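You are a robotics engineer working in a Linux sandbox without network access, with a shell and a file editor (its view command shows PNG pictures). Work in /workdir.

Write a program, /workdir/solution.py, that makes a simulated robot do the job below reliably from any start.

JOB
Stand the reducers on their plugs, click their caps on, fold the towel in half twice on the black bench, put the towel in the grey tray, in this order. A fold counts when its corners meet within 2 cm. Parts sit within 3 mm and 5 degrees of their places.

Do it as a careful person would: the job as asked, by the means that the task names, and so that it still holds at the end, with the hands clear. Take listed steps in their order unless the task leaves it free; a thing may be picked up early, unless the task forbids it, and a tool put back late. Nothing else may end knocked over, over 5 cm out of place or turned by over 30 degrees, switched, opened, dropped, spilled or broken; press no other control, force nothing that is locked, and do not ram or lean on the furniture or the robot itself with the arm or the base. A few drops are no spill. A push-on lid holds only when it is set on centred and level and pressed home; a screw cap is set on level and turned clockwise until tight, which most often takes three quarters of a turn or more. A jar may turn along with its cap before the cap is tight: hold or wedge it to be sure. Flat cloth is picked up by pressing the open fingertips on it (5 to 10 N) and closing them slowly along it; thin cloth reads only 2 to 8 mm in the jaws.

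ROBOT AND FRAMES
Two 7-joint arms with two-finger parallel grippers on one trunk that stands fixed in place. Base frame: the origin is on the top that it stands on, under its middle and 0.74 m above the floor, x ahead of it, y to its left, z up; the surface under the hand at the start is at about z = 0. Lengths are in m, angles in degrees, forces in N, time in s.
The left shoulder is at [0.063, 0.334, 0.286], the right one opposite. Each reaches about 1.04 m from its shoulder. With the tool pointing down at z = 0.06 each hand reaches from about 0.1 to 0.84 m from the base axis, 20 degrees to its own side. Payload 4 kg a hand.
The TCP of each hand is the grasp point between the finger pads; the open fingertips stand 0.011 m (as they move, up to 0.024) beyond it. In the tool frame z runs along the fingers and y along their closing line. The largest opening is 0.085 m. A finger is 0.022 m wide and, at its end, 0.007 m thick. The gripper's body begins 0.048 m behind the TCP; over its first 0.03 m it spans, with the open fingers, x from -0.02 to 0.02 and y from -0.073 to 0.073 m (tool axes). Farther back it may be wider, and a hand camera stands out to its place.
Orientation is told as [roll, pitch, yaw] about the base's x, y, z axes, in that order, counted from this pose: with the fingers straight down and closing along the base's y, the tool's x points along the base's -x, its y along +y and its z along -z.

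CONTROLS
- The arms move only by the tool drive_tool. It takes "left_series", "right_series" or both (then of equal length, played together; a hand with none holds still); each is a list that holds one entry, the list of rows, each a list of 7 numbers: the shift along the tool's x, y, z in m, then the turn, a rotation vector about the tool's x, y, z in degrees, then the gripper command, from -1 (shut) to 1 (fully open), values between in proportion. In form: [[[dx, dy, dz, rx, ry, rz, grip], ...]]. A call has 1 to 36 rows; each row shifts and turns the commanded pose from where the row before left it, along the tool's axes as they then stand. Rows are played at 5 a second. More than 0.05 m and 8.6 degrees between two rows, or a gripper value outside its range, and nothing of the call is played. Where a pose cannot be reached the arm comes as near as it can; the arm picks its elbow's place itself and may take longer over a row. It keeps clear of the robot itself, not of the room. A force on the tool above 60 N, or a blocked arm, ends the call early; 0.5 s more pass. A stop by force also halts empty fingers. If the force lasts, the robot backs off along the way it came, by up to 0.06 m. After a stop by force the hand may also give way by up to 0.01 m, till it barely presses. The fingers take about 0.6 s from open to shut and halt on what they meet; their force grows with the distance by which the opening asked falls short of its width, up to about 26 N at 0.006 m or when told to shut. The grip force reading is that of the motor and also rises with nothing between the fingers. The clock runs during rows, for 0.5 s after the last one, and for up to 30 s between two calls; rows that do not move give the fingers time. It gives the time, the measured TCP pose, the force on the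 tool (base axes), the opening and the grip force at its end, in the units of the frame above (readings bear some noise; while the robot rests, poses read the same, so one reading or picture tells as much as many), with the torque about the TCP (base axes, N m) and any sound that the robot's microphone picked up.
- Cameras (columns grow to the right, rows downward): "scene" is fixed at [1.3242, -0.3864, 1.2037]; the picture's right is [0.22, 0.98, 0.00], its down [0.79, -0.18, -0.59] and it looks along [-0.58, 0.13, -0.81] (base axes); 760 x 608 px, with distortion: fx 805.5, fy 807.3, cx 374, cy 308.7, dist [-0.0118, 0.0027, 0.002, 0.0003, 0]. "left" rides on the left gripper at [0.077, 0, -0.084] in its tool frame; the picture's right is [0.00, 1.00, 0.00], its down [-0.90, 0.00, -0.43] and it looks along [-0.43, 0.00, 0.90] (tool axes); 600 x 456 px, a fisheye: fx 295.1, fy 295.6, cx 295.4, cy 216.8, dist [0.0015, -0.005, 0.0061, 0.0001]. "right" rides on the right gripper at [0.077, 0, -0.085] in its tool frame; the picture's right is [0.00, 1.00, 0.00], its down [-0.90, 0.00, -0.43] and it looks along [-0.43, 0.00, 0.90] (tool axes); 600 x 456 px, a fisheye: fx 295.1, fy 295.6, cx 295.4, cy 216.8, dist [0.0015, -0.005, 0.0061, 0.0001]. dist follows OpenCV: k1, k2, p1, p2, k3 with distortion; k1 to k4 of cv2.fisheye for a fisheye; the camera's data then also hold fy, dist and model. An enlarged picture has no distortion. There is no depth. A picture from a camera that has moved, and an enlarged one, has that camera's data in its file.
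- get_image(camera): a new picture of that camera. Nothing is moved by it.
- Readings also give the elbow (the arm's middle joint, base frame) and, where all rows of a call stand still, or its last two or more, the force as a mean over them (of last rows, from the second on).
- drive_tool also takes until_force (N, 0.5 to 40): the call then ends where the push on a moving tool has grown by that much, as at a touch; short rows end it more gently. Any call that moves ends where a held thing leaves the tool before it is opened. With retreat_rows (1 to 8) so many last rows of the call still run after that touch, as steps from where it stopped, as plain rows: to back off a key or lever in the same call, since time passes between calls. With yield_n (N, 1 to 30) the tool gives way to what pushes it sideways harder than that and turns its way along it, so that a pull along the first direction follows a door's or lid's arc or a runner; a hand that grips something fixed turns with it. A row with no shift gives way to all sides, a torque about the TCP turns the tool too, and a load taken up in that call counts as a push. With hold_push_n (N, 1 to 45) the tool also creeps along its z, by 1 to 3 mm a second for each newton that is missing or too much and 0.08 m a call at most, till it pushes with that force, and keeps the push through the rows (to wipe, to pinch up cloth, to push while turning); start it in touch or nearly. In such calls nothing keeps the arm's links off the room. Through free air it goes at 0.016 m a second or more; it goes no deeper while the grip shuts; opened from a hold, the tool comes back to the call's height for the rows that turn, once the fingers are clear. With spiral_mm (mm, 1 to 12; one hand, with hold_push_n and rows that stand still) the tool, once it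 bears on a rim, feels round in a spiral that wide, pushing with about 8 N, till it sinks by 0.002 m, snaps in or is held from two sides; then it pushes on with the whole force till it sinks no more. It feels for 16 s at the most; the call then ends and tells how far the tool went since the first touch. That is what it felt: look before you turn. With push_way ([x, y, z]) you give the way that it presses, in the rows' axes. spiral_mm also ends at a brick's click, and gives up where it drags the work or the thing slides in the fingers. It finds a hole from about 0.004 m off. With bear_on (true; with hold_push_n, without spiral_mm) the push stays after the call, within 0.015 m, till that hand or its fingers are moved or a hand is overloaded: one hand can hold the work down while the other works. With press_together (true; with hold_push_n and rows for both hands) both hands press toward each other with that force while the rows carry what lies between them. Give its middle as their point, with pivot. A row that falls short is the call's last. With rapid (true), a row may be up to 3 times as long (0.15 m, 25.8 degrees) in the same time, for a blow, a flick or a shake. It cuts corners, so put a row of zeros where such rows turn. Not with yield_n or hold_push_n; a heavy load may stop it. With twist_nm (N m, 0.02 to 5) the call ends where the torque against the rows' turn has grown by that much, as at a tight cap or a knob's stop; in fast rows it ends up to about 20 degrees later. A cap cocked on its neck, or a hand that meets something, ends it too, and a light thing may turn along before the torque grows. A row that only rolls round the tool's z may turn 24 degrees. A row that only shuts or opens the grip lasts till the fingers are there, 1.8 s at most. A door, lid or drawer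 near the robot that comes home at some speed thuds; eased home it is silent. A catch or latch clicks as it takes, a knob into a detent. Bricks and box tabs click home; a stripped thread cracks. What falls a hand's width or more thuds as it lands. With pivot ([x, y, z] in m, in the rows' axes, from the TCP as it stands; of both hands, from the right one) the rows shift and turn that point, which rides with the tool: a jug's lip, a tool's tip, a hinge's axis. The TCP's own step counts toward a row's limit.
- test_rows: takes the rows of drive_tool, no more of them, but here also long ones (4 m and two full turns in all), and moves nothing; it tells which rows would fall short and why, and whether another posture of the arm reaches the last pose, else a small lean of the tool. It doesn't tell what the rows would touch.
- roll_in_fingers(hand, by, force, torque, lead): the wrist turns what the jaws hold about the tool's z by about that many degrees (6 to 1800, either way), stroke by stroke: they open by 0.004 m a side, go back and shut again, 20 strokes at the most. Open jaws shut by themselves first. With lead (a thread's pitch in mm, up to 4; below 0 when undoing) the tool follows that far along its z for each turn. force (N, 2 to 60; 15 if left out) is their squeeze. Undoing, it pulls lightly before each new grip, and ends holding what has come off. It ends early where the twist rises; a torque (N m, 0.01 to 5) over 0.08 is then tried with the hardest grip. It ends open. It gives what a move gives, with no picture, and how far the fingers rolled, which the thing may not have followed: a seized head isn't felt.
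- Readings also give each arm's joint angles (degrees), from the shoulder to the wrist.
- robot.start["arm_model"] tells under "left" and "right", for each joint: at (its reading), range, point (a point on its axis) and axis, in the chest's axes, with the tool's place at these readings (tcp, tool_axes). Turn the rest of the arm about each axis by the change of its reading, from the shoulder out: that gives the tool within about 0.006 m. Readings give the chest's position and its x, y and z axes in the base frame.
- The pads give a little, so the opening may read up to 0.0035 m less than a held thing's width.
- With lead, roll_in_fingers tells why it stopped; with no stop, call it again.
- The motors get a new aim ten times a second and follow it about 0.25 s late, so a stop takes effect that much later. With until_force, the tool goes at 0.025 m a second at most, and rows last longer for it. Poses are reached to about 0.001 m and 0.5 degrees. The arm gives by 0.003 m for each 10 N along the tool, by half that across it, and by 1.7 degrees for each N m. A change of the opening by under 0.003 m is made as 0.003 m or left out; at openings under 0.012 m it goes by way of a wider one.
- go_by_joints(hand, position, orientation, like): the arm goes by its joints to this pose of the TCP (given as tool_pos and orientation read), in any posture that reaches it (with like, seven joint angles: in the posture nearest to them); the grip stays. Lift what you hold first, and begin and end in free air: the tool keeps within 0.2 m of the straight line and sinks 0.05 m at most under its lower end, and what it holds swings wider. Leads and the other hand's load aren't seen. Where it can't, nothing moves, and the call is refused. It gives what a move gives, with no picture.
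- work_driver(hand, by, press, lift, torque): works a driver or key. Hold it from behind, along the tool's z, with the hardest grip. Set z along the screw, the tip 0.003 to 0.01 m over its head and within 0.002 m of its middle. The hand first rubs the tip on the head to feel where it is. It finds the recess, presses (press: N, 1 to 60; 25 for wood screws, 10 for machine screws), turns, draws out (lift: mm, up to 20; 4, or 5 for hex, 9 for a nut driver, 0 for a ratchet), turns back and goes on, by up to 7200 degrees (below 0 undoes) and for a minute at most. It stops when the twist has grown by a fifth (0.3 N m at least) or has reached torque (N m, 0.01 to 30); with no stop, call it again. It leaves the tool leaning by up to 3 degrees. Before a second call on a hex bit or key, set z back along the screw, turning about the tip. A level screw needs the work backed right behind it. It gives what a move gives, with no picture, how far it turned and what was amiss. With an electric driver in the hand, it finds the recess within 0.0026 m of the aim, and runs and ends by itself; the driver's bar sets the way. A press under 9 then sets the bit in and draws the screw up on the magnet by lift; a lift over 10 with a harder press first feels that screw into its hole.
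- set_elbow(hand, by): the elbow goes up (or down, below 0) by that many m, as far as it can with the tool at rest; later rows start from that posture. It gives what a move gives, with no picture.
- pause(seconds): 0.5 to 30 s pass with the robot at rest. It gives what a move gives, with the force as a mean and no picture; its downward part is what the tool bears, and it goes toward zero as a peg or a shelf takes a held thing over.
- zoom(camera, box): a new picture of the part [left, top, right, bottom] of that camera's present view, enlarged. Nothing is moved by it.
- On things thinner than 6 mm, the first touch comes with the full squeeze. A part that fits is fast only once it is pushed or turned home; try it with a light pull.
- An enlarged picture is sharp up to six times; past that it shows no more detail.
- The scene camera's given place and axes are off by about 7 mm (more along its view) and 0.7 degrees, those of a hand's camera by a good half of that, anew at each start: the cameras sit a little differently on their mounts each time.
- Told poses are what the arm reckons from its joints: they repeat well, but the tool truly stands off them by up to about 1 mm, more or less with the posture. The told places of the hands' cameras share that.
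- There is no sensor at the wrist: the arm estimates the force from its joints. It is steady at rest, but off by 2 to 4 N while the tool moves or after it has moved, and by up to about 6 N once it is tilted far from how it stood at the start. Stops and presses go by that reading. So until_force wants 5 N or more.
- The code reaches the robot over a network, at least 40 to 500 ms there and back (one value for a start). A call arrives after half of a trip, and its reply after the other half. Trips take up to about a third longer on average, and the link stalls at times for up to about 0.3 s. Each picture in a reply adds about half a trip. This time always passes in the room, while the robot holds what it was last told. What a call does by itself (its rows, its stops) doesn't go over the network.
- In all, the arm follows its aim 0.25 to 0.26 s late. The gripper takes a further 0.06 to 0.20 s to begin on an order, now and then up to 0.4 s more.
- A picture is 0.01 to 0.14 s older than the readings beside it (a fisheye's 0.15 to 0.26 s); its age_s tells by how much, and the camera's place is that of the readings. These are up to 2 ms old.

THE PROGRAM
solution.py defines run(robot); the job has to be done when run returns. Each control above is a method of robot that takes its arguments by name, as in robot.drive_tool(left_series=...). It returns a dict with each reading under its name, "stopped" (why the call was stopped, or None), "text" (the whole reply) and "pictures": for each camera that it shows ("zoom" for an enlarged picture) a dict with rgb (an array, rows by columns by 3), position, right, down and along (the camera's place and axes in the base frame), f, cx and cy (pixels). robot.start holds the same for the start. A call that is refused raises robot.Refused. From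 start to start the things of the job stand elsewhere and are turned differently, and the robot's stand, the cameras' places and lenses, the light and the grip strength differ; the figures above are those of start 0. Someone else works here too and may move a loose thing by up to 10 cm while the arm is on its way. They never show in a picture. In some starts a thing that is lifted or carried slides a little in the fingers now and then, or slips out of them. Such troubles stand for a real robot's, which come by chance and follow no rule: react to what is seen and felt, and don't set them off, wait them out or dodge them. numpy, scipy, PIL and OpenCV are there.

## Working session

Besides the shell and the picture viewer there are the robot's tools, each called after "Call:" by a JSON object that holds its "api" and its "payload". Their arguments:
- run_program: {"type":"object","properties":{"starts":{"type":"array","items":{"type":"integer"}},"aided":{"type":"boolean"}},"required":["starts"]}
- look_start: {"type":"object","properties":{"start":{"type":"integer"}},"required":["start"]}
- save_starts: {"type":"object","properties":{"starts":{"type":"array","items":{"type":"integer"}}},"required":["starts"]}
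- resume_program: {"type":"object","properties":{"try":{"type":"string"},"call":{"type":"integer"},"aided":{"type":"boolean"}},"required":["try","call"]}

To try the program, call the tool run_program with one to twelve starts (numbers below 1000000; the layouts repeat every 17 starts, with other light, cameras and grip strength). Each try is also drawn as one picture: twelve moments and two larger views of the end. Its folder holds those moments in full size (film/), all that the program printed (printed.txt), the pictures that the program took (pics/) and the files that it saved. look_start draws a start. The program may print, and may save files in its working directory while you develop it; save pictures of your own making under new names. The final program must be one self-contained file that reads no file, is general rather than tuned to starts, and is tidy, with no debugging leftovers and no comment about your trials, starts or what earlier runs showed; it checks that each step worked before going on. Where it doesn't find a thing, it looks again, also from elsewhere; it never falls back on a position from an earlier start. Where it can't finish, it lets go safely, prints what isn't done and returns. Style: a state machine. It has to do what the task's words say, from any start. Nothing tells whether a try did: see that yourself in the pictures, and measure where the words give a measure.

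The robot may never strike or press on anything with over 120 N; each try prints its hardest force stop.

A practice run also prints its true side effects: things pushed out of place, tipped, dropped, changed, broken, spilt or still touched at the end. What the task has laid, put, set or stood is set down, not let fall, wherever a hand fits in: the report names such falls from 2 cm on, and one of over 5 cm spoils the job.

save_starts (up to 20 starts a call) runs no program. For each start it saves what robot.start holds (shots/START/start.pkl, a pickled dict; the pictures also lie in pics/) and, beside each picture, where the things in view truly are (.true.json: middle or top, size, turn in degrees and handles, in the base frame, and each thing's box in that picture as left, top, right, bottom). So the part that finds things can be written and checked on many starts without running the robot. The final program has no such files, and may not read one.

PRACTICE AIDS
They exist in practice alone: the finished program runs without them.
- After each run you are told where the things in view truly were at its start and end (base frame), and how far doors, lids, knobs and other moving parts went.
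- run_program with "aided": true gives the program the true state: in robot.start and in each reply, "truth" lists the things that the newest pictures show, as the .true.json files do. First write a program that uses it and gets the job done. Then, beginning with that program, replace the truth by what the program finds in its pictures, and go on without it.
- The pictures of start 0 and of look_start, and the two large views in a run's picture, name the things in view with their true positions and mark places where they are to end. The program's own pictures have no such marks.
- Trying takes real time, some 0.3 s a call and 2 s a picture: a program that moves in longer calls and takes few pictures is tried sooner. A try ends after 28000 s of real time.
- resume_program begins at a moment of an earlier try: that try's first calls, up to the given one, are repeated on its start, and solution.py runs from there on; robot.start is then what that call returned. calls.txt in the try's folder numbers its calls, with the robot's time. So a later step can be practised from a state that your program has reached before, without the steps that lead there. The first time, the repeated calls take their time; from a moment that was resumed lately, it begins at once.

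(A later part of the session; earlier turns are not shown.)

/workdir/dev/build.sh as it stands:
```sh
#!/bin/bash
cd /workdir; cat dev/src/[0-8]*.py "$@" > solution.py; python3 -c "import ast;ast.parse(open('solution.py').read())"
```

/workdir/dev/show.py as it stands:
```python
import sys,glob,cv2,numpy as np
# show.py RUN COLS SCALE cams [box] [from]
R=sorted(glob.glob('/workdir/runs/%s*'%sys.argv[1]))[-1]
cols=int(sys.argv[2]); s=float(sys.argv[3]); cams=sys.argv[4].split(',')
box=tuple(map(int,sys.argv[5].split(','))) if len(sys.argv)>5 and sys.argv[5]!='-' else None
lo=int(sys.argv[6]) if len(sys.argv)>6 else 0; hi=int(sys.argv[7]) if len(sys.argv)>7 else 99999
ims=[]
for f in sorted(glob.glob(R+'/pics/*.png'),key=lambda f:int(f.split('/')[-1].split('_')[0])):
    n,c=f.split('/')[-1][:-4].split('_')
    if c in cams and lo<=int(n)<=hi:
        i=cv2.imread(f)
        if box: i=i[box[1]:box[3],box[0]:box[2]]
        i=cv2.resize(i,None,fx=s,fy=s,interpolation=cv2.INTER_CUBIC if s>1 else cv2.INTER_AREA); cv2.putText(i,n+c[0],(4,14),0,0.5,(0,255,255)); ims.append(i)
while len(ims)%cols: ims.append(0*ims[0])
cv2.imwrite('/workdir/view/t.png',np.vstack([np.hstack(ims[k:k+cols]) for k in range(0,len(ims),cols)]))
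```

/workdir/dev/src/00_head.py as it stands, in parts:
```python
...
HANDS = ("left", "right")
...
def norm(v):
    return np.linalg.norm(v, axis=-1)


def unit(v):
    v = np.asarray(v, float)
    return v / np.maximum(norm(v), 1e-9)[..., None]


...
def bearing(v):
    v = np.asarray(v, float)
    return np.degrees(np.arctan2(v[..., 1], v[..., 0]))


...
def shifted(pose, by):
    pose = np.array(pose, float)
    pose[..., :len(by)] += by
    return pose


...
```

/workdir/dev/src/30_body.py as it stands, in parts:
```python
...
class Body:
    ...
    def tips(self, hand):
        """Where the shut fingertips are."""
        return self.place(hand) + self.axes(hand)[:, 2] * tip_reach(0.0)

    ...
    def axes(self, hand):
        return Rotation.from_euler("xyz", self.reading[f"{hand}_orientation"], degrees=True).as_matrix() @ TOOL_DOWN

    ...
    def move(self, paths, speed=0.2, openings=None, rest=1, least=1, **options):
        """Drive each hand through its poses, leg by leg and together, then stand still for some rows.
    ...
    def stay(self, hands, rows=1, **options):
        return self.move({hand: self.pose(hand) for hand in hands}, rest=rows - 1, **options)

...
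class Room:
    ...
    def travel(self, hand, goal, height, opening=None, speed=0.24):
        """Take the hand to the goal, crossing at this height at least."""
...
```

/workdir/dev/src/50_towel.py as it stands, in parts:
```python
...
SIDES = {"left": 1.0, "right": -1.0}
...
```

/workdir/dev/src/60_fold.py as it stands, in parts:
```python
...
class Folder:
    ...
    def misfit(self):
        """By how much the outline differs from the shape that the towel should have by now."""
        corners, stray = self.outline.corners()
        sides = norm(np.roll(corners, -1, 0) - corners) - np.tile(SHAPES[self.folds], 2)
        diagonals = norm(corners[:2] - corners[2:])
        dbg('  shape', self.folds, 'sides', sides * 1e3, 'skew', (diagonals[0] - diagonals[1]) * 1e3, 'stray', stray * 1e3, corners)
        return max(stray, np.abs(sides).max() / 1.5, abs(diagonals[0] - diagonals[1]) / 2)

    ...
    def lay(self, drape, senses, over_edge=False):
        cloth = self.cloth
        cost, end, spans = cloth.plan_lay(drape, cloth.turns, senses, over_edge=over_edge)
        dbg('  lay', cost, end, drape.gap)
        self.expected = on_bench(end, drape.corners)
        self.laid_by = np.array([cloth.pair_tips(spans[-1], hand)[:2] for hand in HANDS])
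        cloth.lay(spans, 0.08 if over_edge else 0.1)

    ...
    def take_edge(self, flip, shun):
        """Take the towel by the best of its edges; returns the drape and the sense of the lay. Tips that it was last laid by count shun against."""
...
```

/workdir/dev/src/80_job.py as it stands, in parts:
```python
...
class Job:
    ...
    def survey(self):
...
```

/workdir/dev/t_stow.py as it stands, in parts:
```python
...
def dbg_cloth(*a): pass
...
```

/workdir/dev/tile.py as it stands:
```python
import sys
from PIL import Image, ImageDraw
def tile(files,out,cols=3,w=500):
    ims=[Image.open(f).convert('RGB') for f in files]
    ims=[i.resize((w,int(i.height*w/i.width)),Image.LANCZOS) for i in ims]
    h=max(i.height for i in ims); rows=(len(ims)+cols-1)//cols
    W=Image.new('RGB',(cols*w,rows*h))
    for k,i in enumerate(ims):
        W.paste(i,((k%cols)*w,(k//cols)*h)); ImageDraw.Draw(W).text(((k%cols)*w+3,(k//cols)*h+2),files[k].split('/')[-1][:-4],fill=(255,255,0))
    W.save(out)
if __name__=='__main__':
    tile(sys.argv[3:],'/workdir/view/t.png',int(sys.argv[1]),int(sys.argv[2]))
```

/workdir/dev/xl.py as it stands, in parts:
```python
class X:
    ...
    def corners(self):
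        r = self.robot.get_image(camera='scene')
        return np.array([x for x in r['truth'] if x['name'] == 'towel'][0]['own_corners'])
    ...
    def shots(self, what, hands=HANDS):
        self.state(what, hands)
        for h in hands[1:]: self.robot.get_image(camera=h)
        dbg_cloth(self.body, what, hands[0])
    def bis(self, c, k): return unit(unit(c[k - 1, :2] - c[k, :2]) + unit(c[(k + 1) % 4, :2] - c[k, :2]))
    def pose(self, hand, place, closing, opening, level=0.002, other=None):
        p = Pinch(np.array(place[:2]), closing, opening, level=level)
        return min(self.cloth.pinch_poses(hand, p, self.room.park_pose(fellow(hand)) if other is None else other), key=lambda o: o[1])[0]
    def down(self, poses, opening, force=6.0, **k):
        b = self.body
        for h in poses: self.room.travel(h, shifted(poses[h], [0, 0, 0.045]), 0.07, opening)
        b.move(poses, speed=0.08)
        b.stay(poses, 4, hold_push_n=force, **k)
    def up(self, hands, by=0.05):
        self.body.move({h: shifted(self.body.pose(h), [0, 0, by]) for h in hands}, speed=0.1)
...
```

```bash
cd /workdir; R=runs/054_start0; cat $R/dbg.txt $R/printed.txt | grep -v "carried\|drawn\|pressed\|\[pinch\]\|\[hang\]\|\[laid\]" | cut -c1-260 | head -150; ls $R/outline*
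```

```text
layout 0
== study 395 (2)
    [survey] [[0.435 -0.160 0.010] [0.350 -0.189 0.001] [0.306 -0.098 0.023] [0.370 0.016 0.001]] sides [0.090 0.103 0.133 0.188] diag [0.144 0.206] open 0.270 top 0.054
  outline 1 area 0.281 hidden 0 [[[0.349 0.039] 0.931] [[0.398 -0.007] 1.8] [[0.241 -0.143] 2.9] [[0.229 -0.028] 2.9] [[0.435 -0.089] 5.5] [[0.435 -0.160] 6.4]]
  shape 0 sides [-237.3 -144.5 -228.3 -149.6] skew 28.2 stray 84.1 [[0.438 -0.091] [0.350 0.037] [0.216 -0.029] [0.313 -0.162]]
== lay_by_edge 398 (6)
== take_heap 398 (6)
  tip left [0.349 0.039] 0.931 -2.1 [0.348 0.028 0.028 173.8 0.000 0.000]
  unmoved? left -0.534 20.3 12
  pinched [left] [3.3]
== lay_by_diagonal 412 (24)
    [hung] [[0.572 -0.080 0.131] [0.593 -0.160 0.058] [0.568 -0.196 0.276] [0.574 -0.123 0.444]] sides [0.110 0.222 0.183 0.316] diag [0.186 0.388] open 0.140 top 0.482
    [held] [[0.464 0.036 0.001] [0.528 -0.113 0.001] [0.269 0.006 0.001] [0.290 0.164 0.058]] sides [0.162 0.285 0.169 0.223] diag [0.197 0.370] open 0.450 top 0.103
  outline 2 area 0.609 hidden 24 [[[0.529 -0.111] 0.216] [[0.271 0.007] 1.6] [[0.582 -0.069] 2.6] [[0.210 0.250] 4.5] [[0.084 0.244] 7.6] [[0.138 0.225] 25.7]]
  tip right [0.529 -0.111] 0.216 -23.4 [0.530 -0.100 0.028 174.8 0.000 0.000]
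  unmoved? right 0.593 24.6 13
  pinched [right] [2.1]
  lay 0.226 [0.492 -0.046 30.1] 0.375
== lay_by_neighbour 452 (122)
    [held] [[0.378 -0.203 0.002] [0.584 -0.208 0.010] [0.249 -0.058 0.001] [0.398 0.122 0.010]] sides [0.206 0.367 0.234 0.326] diag [0.194 0.379] open 0.560 top 0.033
  outline 3 area 0.566 hidden 0 [[[0.251 -0.056] 0.168] [[0.380 -0.201] 0.328] [[0.429 0.136] 2.9] [[0.616 -0.198] 4.0] [[0.391 0.137] 5.5] [[0.593 -0.210] 12.4]]
  neighbour [0.251 -0.056] 0.390 doubt 0.409 strain 0.167 lay 5.9 1.0
  neighbour [0.251 -0.056] 0.390 doubt 0.409 strain 5.3 lay 6.2 1.0
  unmoved? left 2.4 25.9 13
  pinched [] [0.000]
  pinched [left] [2.1]
  lay 5.9 [0.323 -0.237 232.6] 0.346
== study 494 (198)
    [survey] [[0.640 -0.152 0.001] [0.452 -0.363 0.001] [0.169 -0.136 0.023] [0.330 0.035 0.001]] sides [0.283 0.363 0.236 0.362] diag [0.472 0.416] open 0.960 top 0.023
  outline 4 area 0.979 hidden 0 [[[0.638 -0.152] 0.274] [[0.153 -0.144] 0.853] [[0.471 -0.368] 3.1] [[0.440 -0.369] 4.3]]
  shape 0 sides [-39.0 -7.6 6.3 1.1] skew 31.1 stray 26.9 [[0.640 -0.151] [0.357 0.061] [0.150 -0.136] [0.462 -0.386]]
== lay_by_edge 501 (204)
  edge [0.471 -0.368] [0.638 -0.152] 0.273 doubt 6.7 strain 13.3 lay 2.6 -1.0
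  edge [0.440 -0.369] [0.638 -0.152] 0.293 doubt 7.1 strain 6.2 lay 2.4 -1.0
  edge [0.153 -0.144] [0.471 -0.368] 0.390 doubt 7.2 strain 7.8 lay 4.1 1.0
  unmoved? left -1.6 22.7 45
  unmoved? right 0.587 18.1 69
  pinched [right] [0.000 2.1]
  pinched [] [0.000]
  pinched [left] [2.4]
  lay 2.4 [0.545 0.029 45.1] 0.247
== study 556 (296)
    [survey] [[0.437 0.116 0.001] [0.652 -0.057 0.001] [0.362 -0.300 0.013] [0.230 -0.098 0.001]] sides [0.276 0.379 0.242 0.298] diag [0.423 0.424] open 0.940 top 0.021
  outline 5 area 0.958 hidden 0 [[[0.360 -0.303] 0.972] [[0.449 0.147] 1.5] [[0.654 -0.042] 2.5]]
  shape 0 sides [6.5 -1.1 -55.6 -15.1] skew 1.1 stray 16.6 [[0.363 -0.310] [0.667 -0.051] [0.452 0.147] [0.204 -0.082]]
== lay_by_edge 563 (302)
  edge [0.360 -0.303] [0.654 -0.042] 0.393 doubt 4.4 strain 4.9 lay 3.5 1.0
  edge [0.654 -0.042] [0.449 0.147] 0.278 doubt 5.4 strain 0.855 lay 2.8 1.0
  edge [0.654 -0.042] [0.449 0.147] 0.278 doubt 5.4 strain 1.4 lay 2.9 1.0
  unmoved? left -0.921 8.7 44
  unmoved? right 1.8 22.7 38
  pinched [left right] [2.7 2.4]
  lay 2.8 [0.280 -0.216 225.1] 0.244
== study 604 (370)
    [survey] [[0.180 -0.113 0.010] [0.377 -0.306 0.003] [0.592 -0.047 0.001] [0.372 0.124 0.001]] sides [0.276 0.337 0.279 0.305] diag [0.417 0.430] open 0.880 top 0.034
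  outline 6 area 0.897 hidden 0 [[[0.367 -0.327] 0.776] [[0.592 -0.046] 0.980] [[0.167 -0.115] 1.1] [[0.384 0.128] 2.9] [[0.342 0.115] 4.6]]
  shape 0 sides [-24.5 2.9 -73.2 4.9] skew 39.8 stray 13.0 [[0.366 -0.332] [0.598 -0.046] [0.369 0.141] [0.169 -0.108]]
== lay_by_edge 612 (377)
  edge [0.592 -0.046] [0.384 0.128] 0.271 doubt 5.8 strain 0.753 lay 2.5 -1.0
  edge [0.592 -0.046] [0.384 0.128] 0.271 doubt 5.8 strain 1.7 lay 2.6 -1.0
  unmoved? left -0.614 13.4 38
  unmoved? right -0.668 25.4 43
  pinched [left right] [2.4 2.1]
  lay 2.5 [0.545 0.029 45.1] 0.236
== study 654 (444)
    [survey] [[0.186 -0.135 0.010] [0.393 -0.327 0.013] [0.656 -0.055 0.001] [0.459 0.128 0.001]] sides [0.282 0.379 0.269 0.379] diag [0.477 0.460] open 1.0 top 0.017
  outline 7 area 1.016 hidden 0 [[[0.184 -0.138] 0.940] [[0.396 -0.332] 1.7] [[0.655 -0.053] 1.8] [[0.468 0.136] 3.6] [[0.427 0.125] 5.6]]
  shape 0 sides [-0.429 -2.5 4.3 -0.393] skew 4.5 stray 12.7 [[0.396 -0.342] [0.664 -0.055] [0.455 0.148] [0.183 -0.142]]
== lay_by_edge 662 (451)
  edge [0.184 -0.138] [0.396 -0.332] 0.287 doubt 3.2 strain 0.647 lay 2.7 1.0
  unmoved? left 2.4 18.6 45
  unmoved? right -0.018 23.9 44
  pinched [left right] [2.1 2.4]
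  lay 2.7 [0.280 -0.216 225.1] 0.247
== study 698 (515)
    [survey] [[0.167 -0.126 0.009] [0.365 -0.322 0.011] [0.642 -0.059 0.001] [0.446 0.138 0.001]] sides [0.279 0.382 0.278 0.384] diag [0.480 0.467] open 1.0 top 0.016
  outline 8 area 1.014 hidden 0 [[[0.166 -0.126] 0.662] [[0.641 -0.058] 1.1] [[0.366 -0.324] 2.0] [[0.456 0.140] 2.8]]
  shape 0 sides [2.0 1.5 0.881 3.3] skew 6.9 stray 12.3 [[0.365 -0.337] [0.647 -0.061] [0.444 0.153] [0.161 -0.121]]
== lay_by_edge 706 (522)
  edge [0.366 -0.324] [0.641 -0.058] 0.383 doubt 4.9 strain 4.4 lay 2.8 -1.0
  edge [0.166 -0.126] [0.366 -0.324] 0.281 doubt 5.7 strain 1.3 lay 2.7 1.0
  edge [0.641 -0.058] [0.456 0.140] 0.271 doubt 5.7 strain 0.698 lay 2.5 -1.0
  edge [0.641 -0.058] [0.456 0.140] 0.271 doubt 5.7 strain 1.7 lay 2.6 -1.0
  unmoved? left -0.692 12.4 38
  unmoved? right 0.209 23.9 42
  pinched [left right] [2.7 2.4]
  lay 2.5 [0.545 0.029 45.1] 0.236
== study 748 (593)
    [survey] [[0.187 -0.142 0.004] [0.399 -0.329 0.012] [0.661 -0.055 0.008] [0.460 0.128 0.001]] sides [0.283 0.379 0.272 0.384] diag [0.482 0.461] open 1.0 top 0.019
  outline 9 area 1.014 hidden 0 [[[0.190 -0.142] 0.601] [[0.662 -0.052] 1.3] [[0.400 -0.333] 2.0] [[0.466 0.135] 4.4] [[0.428 0.124] 6.4]]
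  shape 0 sides [2.1 -6.0 1.9 3.1] skew 2.9 stray 11.6 [[0.401 -0.344] [0.667 -0.051] [0.457 0.146] [0.185 -0.141]]
== lay_by_edge 756 (600)
  edge [0.190 -0.142] [0.400 -0.333] 0.284 doubt 3.2 strain 0.519 lay 2.4 -1.0
  unmoved? left 2.8 26.4 43
  unmoved? right -0.026 23.3 46
  pinched [left right] [2.1 2.4]
  lay 2.4 [0.545 0.029 45.1] 0.247
== study 790 (654)
    [survey] [[0.444 0.121 0.022] [0.628 -0.080 0.011] [0.438 -0.319 0.008] [0.233 -0.134 0.019]] sides [0.273 0.305 0.276 0.331] diag [0.440 0.399] open 0.900 top 0.022
  outline 10 area 0.915 hidden 0 [[[0.662 -0.058] 0.153] [[0.451 0.141] 0.343] [[0.438 -0.320] 1.0] [[0.225 -0.135] 2.0]]
  shape 0 sides [-46.9 0.043 -31.4 2.5] skew 9.9 stray 7.7 [[0.440 -0.322] [0.663 -0.058] [0.449 0.143] [0.213 -0.132]]
== lay_by_edge 796 (660)
  edge [0.225 -0.135] [0.438 -0.320] 0.282 doubt 3.9 strain 0.313 lay 2.7 1.0
  unmoved? left 2.1 23.4 41
  unmoved? right 0.227 24.3 46
  pinched [left right] [2.7 2.1]
  lay 2.7 [0.280 -0.216 225.1] 0.247
== study 836 (728)
    [survey] [[0.432 0.144 0.001] [0.626 -0.064 0.007] [0.357 -0.320 0.021] [0.180 -0.133 0.023]] sides [0.284 0.372 0.257 0.375] diag [0.470 0.452] open 0.990 top 0.023
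  outline 11 area 1.009 hidden 0 [[[0.434 0.142] 0.841] [[0.356 -0.327] 1.4] [[0.627 -0.061] 2.0] [[0.168 -0.137] 3.5]]
  shape 0 sides [-1.8 3.0 -2.3 -2.6] skew -0.743 stray 11.7 [[0.357 -0.335] [0.640 -0.065] [0.433 0.147] [0.154 -0.127]]
== fold 843 (735)
  fold [6.7 9.7] -1.0 [0.301 0.002 0.024 134.2 0.000 0.000] [0.490 -0.192 0.024 134.2 0.000 0.000]
  unmoved? left 2.5 14.6 77
  unmoved? right 0.000 12.1 72
  pinched [left right] [2.4 2.4]
  lay 5.8 [0.450 -0.025 75.1] 0.274
== study 875 (791)
    [survey] [[0.262 -0.158 0.002] [0.535 -0.212 0.001] [0.541 -0.232 0.016] [0.285 -0.149 0.025]] sides [0.278 0.026 0.269 0.034] diag [0.289 0.259] open 0.510 top 0.025
  outline 12 area 0.513 hidden 0 [[[0.545 -0.239] 0.304] [[0.599 -0.049] 0.639] [[0.303 0.028] 0.729] [[0.265 -0.157] 1.8]]
  shape 1 sides [3.2 2.6 5.5 0.984] skew -1.6 stray 6.5 [[0.259 -0.163] [0.547 -0.240] [0.597 -0.048] [0.308 0.028]]
== fold 882 (797)
  fold [26.5] 1.0 [0.449 -0.022 0.023 255.5 0.000 0.000] [0.407 -0.185 0.023 75.5 0.000 0.000]
  unmoved? left 1.3 5.1 97
  unmoved? right 13.8 17.0 88
TROUBLE fold the towel is no longer where it was None                                                             
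== put_down 892 (805)
== study 905 (813)
    [survey] [[0.262 -0.158 0.002] [0.535 -0.212 0.001] [0.541 -0.232 0.016] [0.285 -0.149 0.025]] sides [0.278 0.026 0.269 0.034] diag [0.289 0.259] open 0.510 top 0.025
  outline 13 area 0.513 hidden 0 [[[0.546 -0.238] 0.254] [[0.598 -0.048] 0.642] [[0.303 0.028] 0.750] [[0.265 -0.156] 1.8]]
  shape 1 sides [3.6 2.2 5.3 0.211] skew -2.0 stray 6.0 [[0.259 -0.162] [0.547 -0.240] [0.597 -0.048] [0.308 0.028]]
== fold 909 (818)
  fold [27.2] 1.0 [0.450 -0.022 0.023 255.5 0.000 0.000] [0.407 -0.185 0.023 75.5 0.000 0.000]
  unmoved? left 0.939 5.4 97
  unmoved? right 14.1 17.3 89
TROUBLE fold the towel is no longer where it was None                                                             
== put_down 920 (826)
== study 933 (833)
    [survey] [[0.262 -0.158 0.002] [0.535 -0.212 0.001] [0.541 -0.232 0.016] [0.285 -0.149 0.025]] sides [0.278 0.026 0.269 0.034] diag [0.289 0.259] open 0.510 top 0.025
  outline 14 area 0.513 hidden 0 [[[0.546 -0.238] 0.326] [[0.599 -0.048] 0.653] [[0.303 0.028] 0.727] [[0.264 -0.156] 1.7]]
  shape 1 sides [3.3 2.5 5.1 0.761] skew -2.2 stray 6.1 [[0.260 -0.163] [0.547 -0.240] [0.597 -0.048] [0.308 0.028]]
== fold 936 (838)
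  fold [26.7] 1.0 [0.449 -0.022 0.023 255.6 0.000 0.000] [0.407 -0.185 0.023 75.6 0.000 0.000]
  unmoved? left 1.4 5.2 98
  unmoved? right 14.1 17.1 88
TROUBLE fold the towel is no longer where it was None                                                             
== put_down 947 (845)
== study 960 (852)
    [survey] [[0.262 -0.158 0.002] [0.535 -0.212 0.001] [0.541 -0.232 0.016] [0.285 -0.149 0.025]] sides [0.278 0.026 0.269 0.034] diag [0.289 0.259] open 0.510 top 0.025
  outline 15 area 0.513 hidden 0 [[[0.546 -0.237] 0.326] [[0.598 -0.048] 0.648] [[0.303 0.028] 0.875] [[0.265 -0.156] 1.8]]
runs/054_start0/outline_01.png
runs/054_start0/outline_02.png
runs/054_start0/outline_03.png
runs/054_start0/outline_04.png
runs/054_start0/outline_05.png
runs/054_start0/outline_06.png
runs/054_start0/outline_07.png
runs/054_start0/outline_08.png
runs/054_start0/outline_09.png
runs/054_start0/outline_10.png
runs/054_start0/outline_11.png
runs/054_start0/outline_12.png
runs/054_start0/outline_13.png
runs/054_start0/outline_14.png
runs/054_start0/outline_15.png
runs/054_start0/outline_16.png
runs/054_start0/outline_17.png
runs/054_start0/outline_18.png
runs/054_start0/outline_19.png
runs/054_start0/outline_20.png
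runs/054_start0/outline_21.png
runs/054_start0/outline_22.png
```

```bash
cd /workdir; R=runs/054_start0; python3 dev/tile.py 3 560 $R/outline_0[4-9].png $R/outline_1[0-2].png
```

```text
(no output)
```

View /workdir/view/t.png

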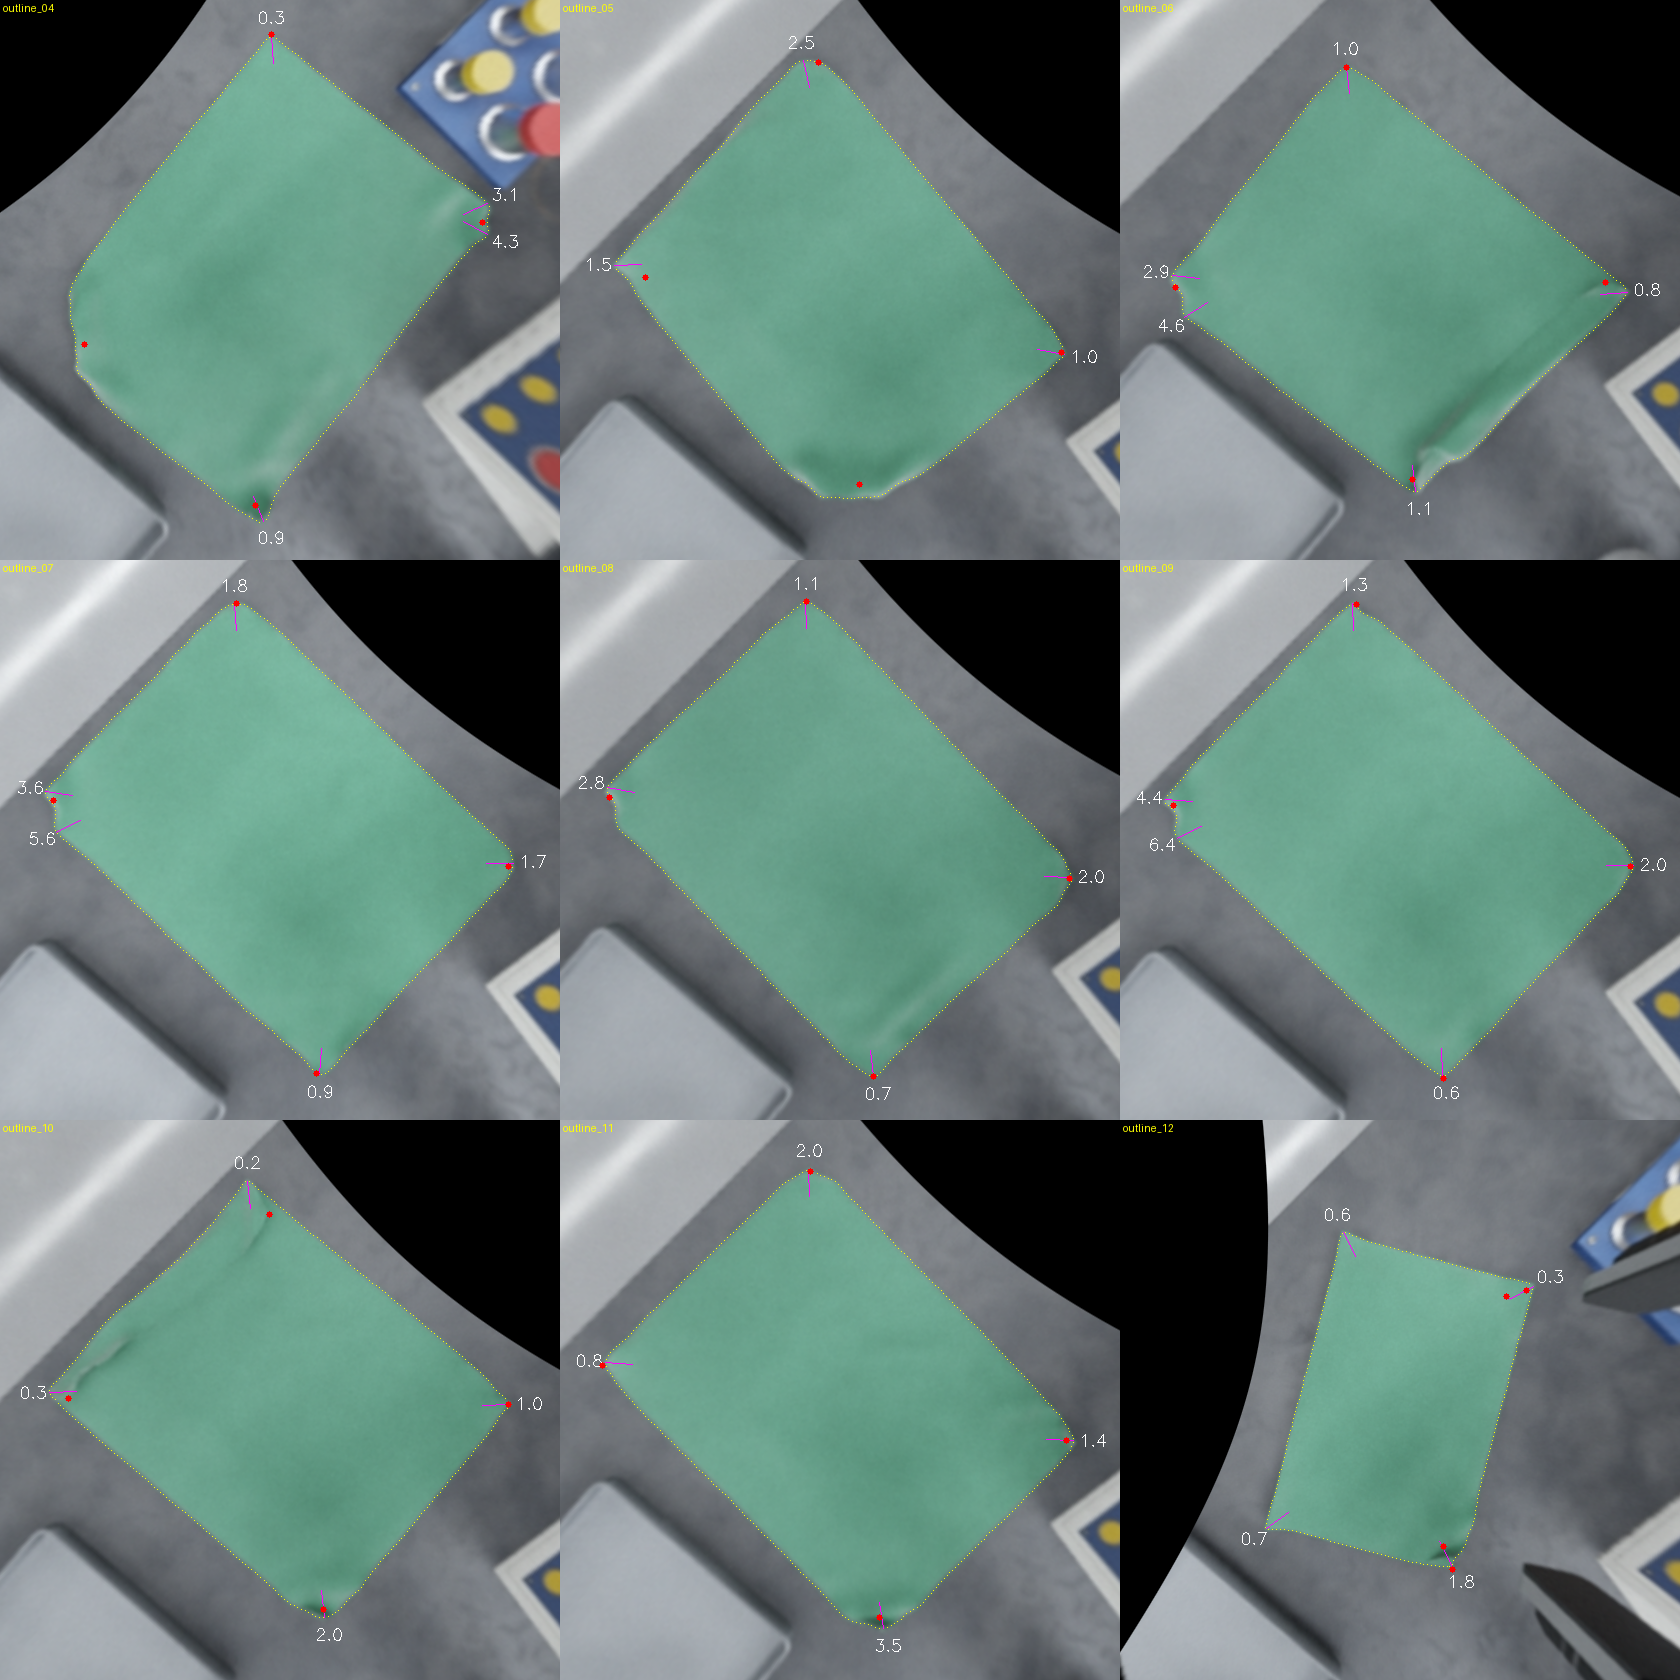

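```bash
cd /workdir; cat dev/xl.py; R=runs/054_start0; awk '$0 ~ /get_image/' $R/calls.txt | sed -n 1,3p; grep -n "" $R/calls.txt | awk 'NR>270' | cut -c1-90 | awk '{t=$0} /6[0-9][0-9]\.[0-9] s|7[0-9][0-9]\.[0-9] s|8[0-4][0-9]\.[0-9] s/ {print}' | grep -c . ; sed -n 500,520p $R/calls.txt | cut -c1-160
```

```text
class X:
    def __init__(self, robot):
        self.robot = robot
        self.job = dev_setup(robot); self.body, self.room = self.job.body, self.job.room
        self.f = Folder(self.body, self.room); self.cloth = self.f.cloth
    def corners(self):
        r = self.robot.get_image(camera='scene')
        return np.array([x for x in r['truth'] if x['name'] == 'towel'][0]['own_corners'])
    def state(self, what, hands=HANDS):
        b = self.body
        dbg(what, *[x for h in hands for x in (h[0], b.tips(h), b.force(h), b.width(h) * 1e3)], b.reading['stopped'])
    def shots(self, what, hands=HANDS):
        self.state(what, hands)
        for h in hands[1:]: self.robot.get_image(camera=h)
        dbg_cloth(self.body, what, hands[0])
    def bis(self, c, k): return unit(unit(c[k - 1, :2] - c[k, :2]) + unit(c[(k + 1) % 4, :2] - c[k, :2]))
    def pose(self, hand, place, closing, opening, level=0.002, other=None):
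        p = Pinch(np.array(place[:2]), closing, opening, level=level)
        return min(self.cloth.pinch_poses(hand, p, self.room.park_pose(fellow(hand)) if other is None else other), key=lambda o: o[1])[0]
    def down(self, poses, opening, force=6.0, **k):
        b = self.body
        for h in poses: self.room.travel(h, shifted(poses[h], [0, 0, 0.045]), 0.07, opening)
        b.move(poses, speed=0.08)
        b.stay(poses, 4, hold_push_n=force, **k)
    def up(self, hands, by=0.05):
        self.body.move({h: shifted(self.body.pose(h), [0, 0, by]) for h in hands}, speed=0.1)
    def slide(self, moves, force, speed=0.04):
        self.body.move({h: shifted(self.body.pose(h), v) for h, v in moves.items()}, speed=speed, hold_push_n=force, rest=0)
    def tip_pinch(self, h, place, inward, outer, opening, keep, gathered=0.0, rise=0.0, force=6.0):
        b = self.body
        P = {h: self.pose(h, place[:2] + (outer + opening / 2) * inward, bearing(inward), opening)}
        self.down(P, opening, force)
        b.move({h: shifted(b.pose(h), keep * (opening - gathered) / 2 * inward)}, openings={h: gathered}, least=5, hold_push_n=force, rest=0)
        if gathered:
            b.move({h: shifted(b.pose(h), [0, 0, rise])}, rest=0)
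            b.grip({h: 0.0}, rest=0)
        self.up([h], 0.05)
3 12.2 s get_image
5 16.1 s get_image
7 20.0 s get_image
124
500 825.8 s drive_tool
501 826.0 s get_image
502 833.1 s drive_tool
503 833.3 s get_image
504 834.9 s drive_tool
505 836.5 s drive_tool
506 840.4 s drive_tool
507 843.1 s drive_tool
508 843.3 s get_image
509 843.8 s get_image
510 848.0 s drive_tool
511 851.2 s drive_tool
512 851.4 s get_image
513 851.9 s get_image
514 853.4 s drive_tool
515 854.6 s drive_tool
516 856.1 s drive_tool
517 858.2 s drive_tool
518 859.7 s drive_tool
519 861.0 s drive_tool
520 861.8 s drive_tool
```

```bash
cd /workdir; cat > dev/x4.py <<'EOF'

def run(robot):
    x = X(robot); b, room = x.body, x.room
    def spread(h, k, inner, sweep, force, wait=0):
        c = x.corners(); inward = x.bis(c, k)
        P = {h: x.pose(h, c[k, :2] + inner * inward, bearing(inward), 0.0)}
        x.down(P, 0.0, force); x.shots('down %d' % k, [h])
        b.move({h: shifted(b.pose(h), -sweep / 2 * inward)}, openings={h: sweep}, least=6, hold_push_n=force, rest=wait)
        x.shots('swept', [h])
        x.up([h], 0.05); x.shots('up', [h])
    dbg_cloth(b, 'start')
    spread('right', 2, 0.035, 0.022, 6.0)
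    spread('right', 3, 0.035, 0.022, 6.0, 30)
    c = x.corners(); inward = x.bis(c, 1)
    x.down({'right': x.pose('right', c[1, :2] + 0.014 * inward, bearing(inward), 0.0)}, 0.0, 10.0); x.shots('press', ['right'])
    x.up(['right'], 0.05); x.shots('up', ['right'])
    b.reading = robot.pause(seconds=10); x.shots('later', ['right'])
    x.f.survey(); x.f.survey()
EOF
./dev/build.sh dev/h0.py dev/xl.py dev/x4.py
```

```text
(no output)
```

Call:
{"api": "resume_program", "payload": {"try": "054_start0", "call": 509, "aided": true}}

```text
start 0: the program ran to its end; ended at 901 s after 37 calls; force stops 0; side effects: none; picture: runs/055_start0/film.png
truly, at the start (base frame, m): large reducer middle [0.805, -0.401, 0.023], turned -83.0 degrees; large reducer middle [0.718, -0.228, 0.023], turned -55.0 degrees; large reducer middle [0.387, -0.254, 0.023], turned -158.0 degrees; small reducer middle [0.684, -0.306, 0.02], turned 96.0 degrees; small reducer middle [0.812, -0.285, 0.02], turned -21.0 degrees; small reducer middle [0.52, 0.029, 0.02], turned -91.0 degrees; red dust cap middle [0.512, -0.146, 0.006], turned -63.0 degrees; red dust cap middle [0.616, -0.102, 0.006], turned 61.0 degrees; red dust cap middle [0.555, -0.222, 0.006], turned 106.0 degrees; yellow dust cap middle [0.495, -0.305, 0.006], turned 42.0 degrees; yellow dust cap middle [0.421, 0.016, 0.006], turned 32.0 degrees; yellow dust cap middle [0.446, 0.079, 0.006], turned 170.0 degrees; towel middle [0.345, -0.087, 0.021], its own corners [[0.435, -0.16, 0.01], [0.35, -0.189, 0.001], [0.306, -0.098, 0.023], [0.37, 0.016, 0.001]], 27% lying open; black bench top [0.341, -0.225, 0.0], turned 135.0 degrees; towel tray top [0.153, 0.121, 0.004], turned 139.0 degrees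; fittings leaflet middle [0.32, -0.529, 0.133], turned 127.0 degrees
truly, at the end (base frame, m): large reducer middle [0.647, -0.485, 0.035], turned -92.0 degrees; large reducer middle [0.541, -0.379, 0.035], turned -62.0 degrees; large reducer middle [0.594, -0.432, 0.035], turned -153.0 degrees; small reducer middle [0.591, -0.328, 0.032], turned 94.0 degrees; small reducer middle [0.697, -0.435, 0.032], turned -20.0 degrees; small reducer middle [0.644, -0.382, 0.032], turned -94.0 degrees; red dust cap middle [0.594, -0.432, 0.054], turned -67.0 degrees; red dust cap middle [0.647, -0.485, 0.054], turned 61.0 degrees; red dust cap middle [0.541, -0.379, 0.054], turned 122.0 degrees; yellow dust cap middle [0.591, -0.328, 0.049], turned 90.0 degrees; yellow dust cap middle [0.697, -0.435, 0.049], turned 25.0 degrees; yellow dust cap middle [0.644, -0.382, 0.049], turned 135.0 degrees; towel middle [0.386, -0.101, 0.001], its own corners [[0.425, 0.138, 0.001], [0.624, -0.067, 0.003], [0.349, -0.338, 0.014], [0.172, -0.138, 0.023]], 100% lying open; black bench top [0.341, -0.225, 0.0], turned 135.0 degrees; towel tray top [0.153, 0.121, 0.004], turned 139.0 degrees
```

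```bash
cd /workdir; R=$(ls -d runs/* | tail -1); cat $R/dbg.txt $R/printed.txt | cut -c1-200; python3 dev/show.py ${R#runs/} 4 0.8 right
```

```text
layout 0
    [start] [[0.432 0.144 0.001] [0.626 -0.064 0.007] [0.357 -0.320 0.021] [0.180 -0.133 0.023]] sides [0.284 0.372 0.257 0.375] diag [0.470 0.452] open 0.990 top 0.023
down 2 r [0.359 -0.285 0.002] [-1.1 0.900 6.2] 0.000 None
    [down 2] [[0.432 0.144 0.001] [0.626 -0.064 0.007] [0.357 -0.320 0.021] [0.180 -0.133 0.023]] sides [0.284 0.372 0.257 0.375] diag [0.470 0.452] open 0.990 top 0.023
swept r [0.359 -0.295 0.002] [0.800 2.4 4.9] 22.8 None
    [swept] [[0.431 0.139 0.001] [0.625 -0.068 0.007] [0.360 -0.339 0.013] [0.184 -0.139 0.023]] sides [0.284 0.379 0.267 0.373] diag [0.483 0.447] open 1.0 top 0.023
up r [0.358 -0.296 0.049] [0.200 0.200 0.500] 22.5 None
    [up] [[0.431 0.139 0.001] [0.625 -0.067 0.007] [0.358 -0.338 0.014] [0.183 -0.139 0.023]] sides [0.283 0.380 0.265 0.373] diag [0.483 0.448] open 1.0 top 0.023
down 3 r [0.218 -0.139 0.002] [0.800 0.400 6.2] 0.000 None
    [down 3] [[0.431 0.139 0.001] [0.625 -0.067 0.007] [0.358 -0.338 0.014] [0.183 -0.139 0.023]] sides [0.283 0.380 0.265 0.373] diag [0.483 0.448] open 1.0 top 0.023
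swept r [0.208 -0.139 0.002] [1.6 0.800 5.8] 21.6 None
    [swept] [[0.425 0.138 0.001] [0.619 -0.068 0.007] [0.349 -0.338 0.013] [0.171 -0.138 0.023]] sides [0.283 0.382 0.268 0.376] diag [0.482 0.454] open 1.0 top 0.023
up r [0.207 -0.140 0.050] [0.900 1.2 0.300] 21.6 None
    [up] [[0.425 0.138 0.001] [0.619 -0.068 0.007] [0.349 -0.338 0.014] [0.172 -0.138 0.023]] sides [0.283 0.382 0.267 0.375] diag [0.482 0.453] open 1.0 top 0.023
press r [0.607 -0.066 0.001] [-1.8 -0.300 12.0] 0.000 None
    [press] [[0.425 0.138 0.001] [0.625 -0.067 0.001] [0.349 -0.338 0.014] [0.172 -0.138 0.023]] sides [0.286 0.387 0.267 0.375] diag [0.482 0.459] open 1.0 top 0.023
up r [0.605 -0.067 0.045] [0.500 1.4 -0.500] 0.000 None
    [up] [[0.425 0.138 0.001] [0.624 -0.067 0.003] [0.349 -0.338 0.014] [0.172 -0.138 0.023]] sides [0.286 0.386 0.267 0.375] diag [0.482 0.458] open 1.0 top 0.023
later r [0.605 -0.067 0.045] [0.500 1.3 -0.500] 0.000 None
    [later] [[0.425 0.138 0.001] [0.624 -0.067 0.003] [0.349 -0.338 0.014] [0.172 -0.138 0.023]] sides [0.286 0.386 0.267 0.375] diag [0.482 0.458] open 1.0 top 0.023
    [survey] [[0.425 0.138 0.001] [0.624 -0.067 0.003] [0.349 -0.338 0.014] [0.172 -0.138 0.023]] sides [0.286 0.386 0.267 0.375] diag [0.482 0.458] open 1.0 top 0.023
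  outline 1 area 1.017 hidden 0 [[[0.426 0.135] 0.897] [[0.347 -0.340] 1.1] [[0.624 -0.066] 1.4] [[0.160 -0.143] 2.8]]
    [survey] [[0.425 0.138 0.001] [0.624 -0.067 0.003] [0.349 -0.338 0.014] [0.172 -0.138 0.023]] sides [0.286 0.386 0.267 0.375] diag [0.482 0.458] open 1.0 top 0.023
  outline 2 area 1.016 hidden 0 [[[0.347 -0.342] 0.756] [[0.428 0.136] 1.0] [[0.624 -0.066] 1.3] [[0.161 -0.146] 3.3]]
```

View /workdir/view/t.png

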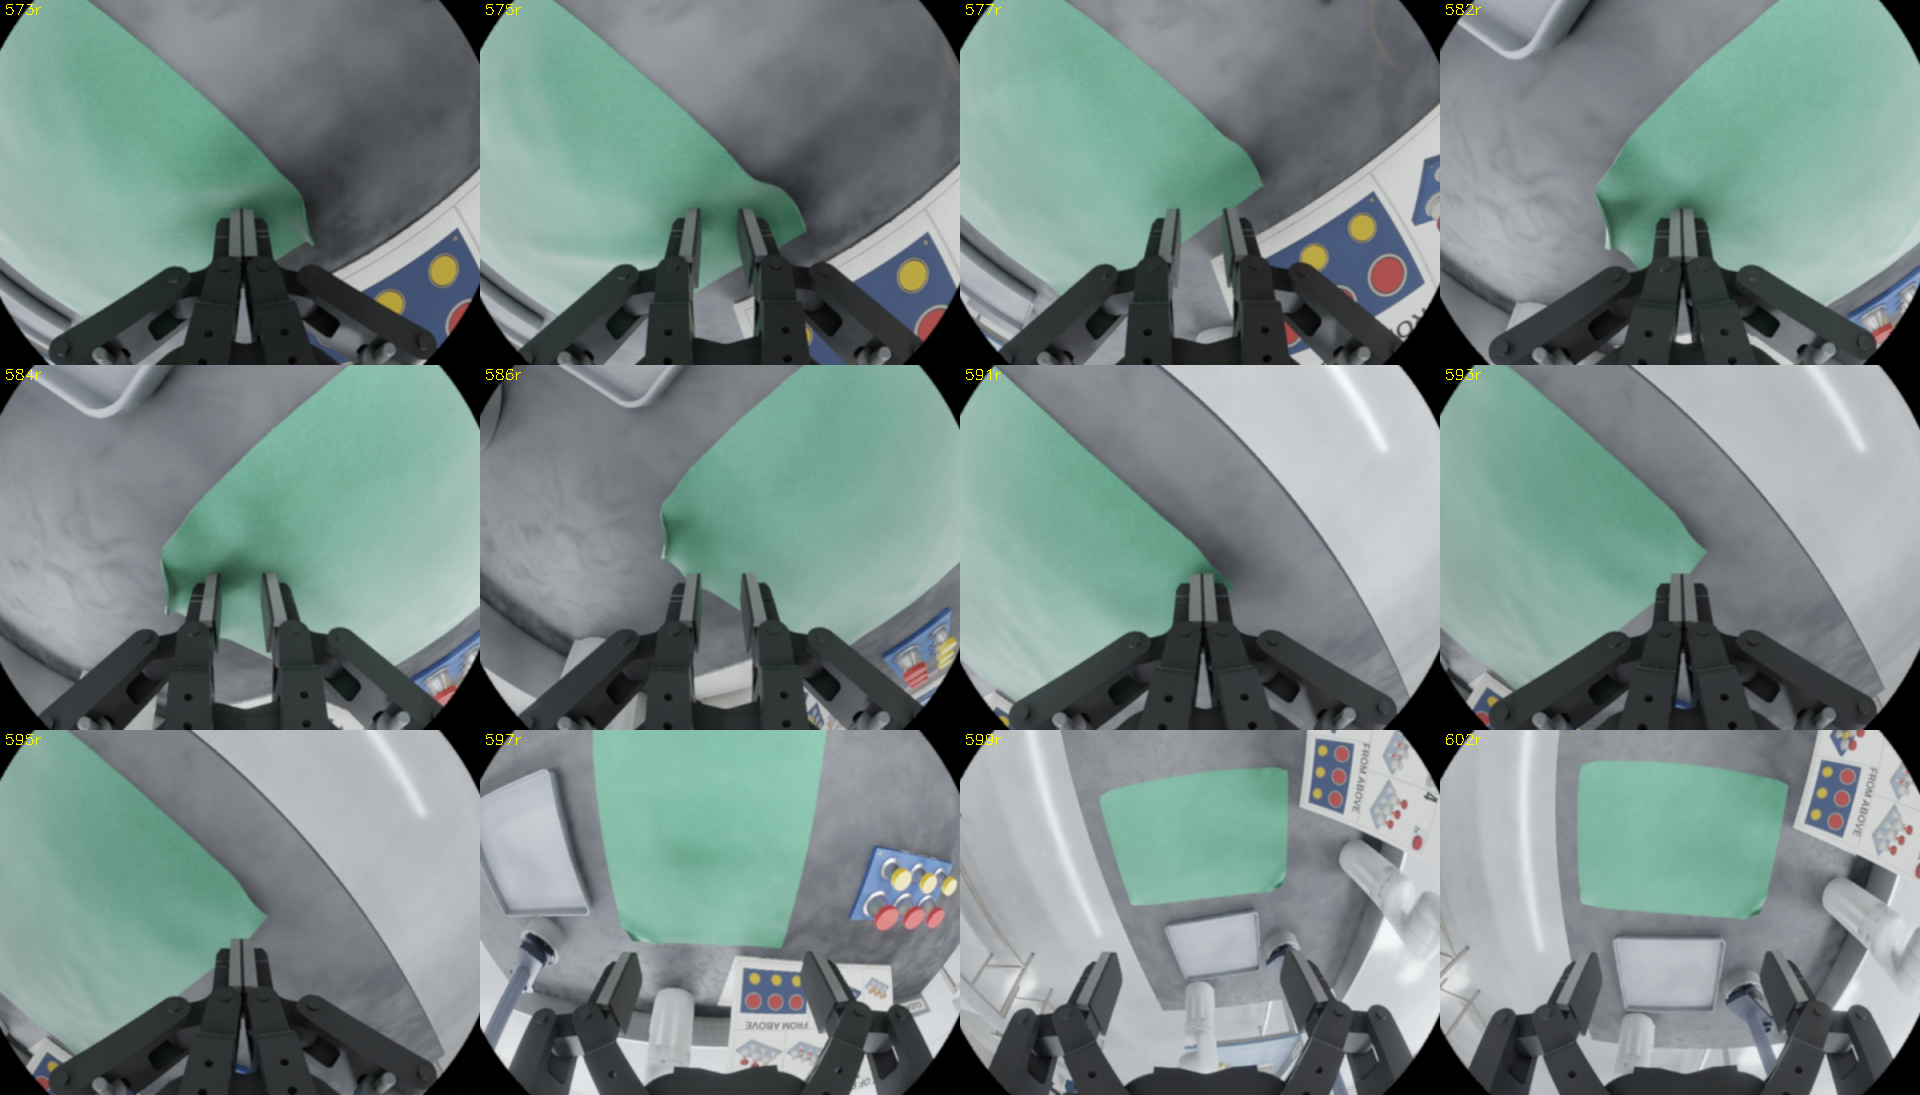

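```bash
cd /workdir; cat > dev/x4.py <<'EOF'

def run(robot):
    x = X(robot); b, room, f, cloth = x.body, x.room, x.f, x.cloth
    def smooth(h, corner, inward, z=0.005):
        start = x.pose(h, corner + 0.06 * inward, bearing(inward), 0.0, level=z)
        room.travel(h, shifted(start, [0, 0, 0.03]), 0.06, 0.0)
        b.move({h: [start, shifted(start, -0.046 * inward)]}, speed=0.05); x.shots('swept', [h])
        b.stay([h], 4, hold_push_n=8.0); x.shots('pressed', [h])
        x.up([h], 0.05); x.shots('up', [h])
    f.survey()
    c = f.outline.corners()[0]; t = x.corners()
    for k in (2, 3):
        j = norm(c - t[k, :2]).argmin()
        smooth('right', c[j], x.bis(c, j))
    f.survey(); f.misfit()
    for k in range(2):
        drape, sense = f.take_edge(False, 1.0)
        f.lay(drape, [sense]); x.shots('laid')
        b.stay(HANDS, 3, hold_push_n=5.0); x.shots('bear')
        line = unit((b.tips('left') - b.tips('right'))[:2])
        out = {h: unit(b.axes(h)[:2, 1] * np.sign(b.axes(h)[:2, 1] @ line * SIDES[h])) for h in HANDS}
        w = 0.03
        b.move({h: shifted(b.pose(h), out[h] * (0.004 if k else 0.012)) for h in HANDS}, openings={h: w for h in HANDS}, least=5, hold_push_n=5.0, rest=0); x.shots('opened')
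        x.up(HANDS); x.shots('up'); cloth.hands = []
        f.survey(); f.misfit()
EOF
./dev/build.sh dev/h0.py dev/xl.py dev/x4.py
```

```text
(no output)
```

Call:
{"api": "resume_program", "payload": {"try": "054_start0", "call": 509, "aided": true}}

```text
start 0: the program ran to its end; ended at 975 s after 86 calls; force stops 0; side effects: none; picture: runs/056_start0/film.png
truly, at the start (base frame, m): large reducer middle [0.805, -0.401, 0.023], turned -83.0 degrees; large reducer middle [0.718, -0.228, 0.023], turned -55.0 degrees; large reducer middle [0.387, -0.254, 0.023], turned -158.0 degrees; small reducer middle [0.684, -0.306, 0.02], turned 96.0 degrees; small reducer middle [0.812, -0.285, 0.02], turned -21.0 degrees; small reducer middle [0.52, 0.029, 0.02], turned -91.0 degrees; red dust cap middle [0.512, -0.146, 0.006], turned -63.0 degrees; red dust cap middle [0.616, -0.102, 0.006], turned 61.0 degrees; red dust cap middle [0.555, -0.222, 0.006], turned 106.0 degrees; yellow dust cap middle [0.495, -0.305, 0.006], turned 42.0 degrees; yellow dust cap middle [0.421, 0.016, 0.006], turned 32.0 degrees; yellow dust cap middle [0.446, 0.079, 0.006], turned 170.0 degrees; towel middle [0.345, -0.087, 0.021], its own corners [[0.435, -0.16, 0.01], [0.35, -0.189, 0.001], [0.306, -0.098, 0.023], [0.37, 0.016, 0.001]], 27% lying open; black bench top [0.341, -0.225, 0.0], turned 135.0 degrees; towel tray top [0.153, 0.121, 0.004], turned 139.0 degrees; fittings leaflet middle [0.32, -0.529, 0.133], turned 127.0 degrees
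truly, at the end (base frame, m): large reducer middle [0.647, -0.485, 0.035], turned -92.0 degrees; large reducer middle [0.541, -0.379, 0.035], turned -62.0 degrees; large reducer middle [0.594, -0.432, 0.035], turned -153.0 degrees; small reducer middle [0.591, -0.328, 0.032], turned 94.0 degrees; small reducer middle [0.697, -0.435, 0.032], turned -20.0 degrees; small reducer middle [0.644, -0.382, 0.032], turned -94.0 degrees; red dust cap middle [0.594, -0.432, 0.054], turned -67.0 degrees; red dust cap middle [0.647, -0.485, 0.054], turned 61.0 degrees; red dust cap middle [0.541, -0.379, 0.054], turned 122.0 degrees; yellow dust cap middle [0.591, -0.328, 0.049], turned 90.0 degrees; yellow dust cap middle [0.697, -0.435, 0.049], turned 25.0 degrees; yellow dust cap middle [0.644, -0.382, 0.049], turned 135.0 degrees; towel middle [0.413, -0.093, 0.001], its own corners [[0.452, 0.14, 0.007], [0.646, -0.063, 0.011], [0.371, -0.333, 0.008], [0.19, -0.12, 0.022]], 100% lying open; black bench top [0.341, -0.225, 0.0], turned 135.0 degrees; towel tray top [0.153, 0.121, 0.004], turned 139.0 degrees
```

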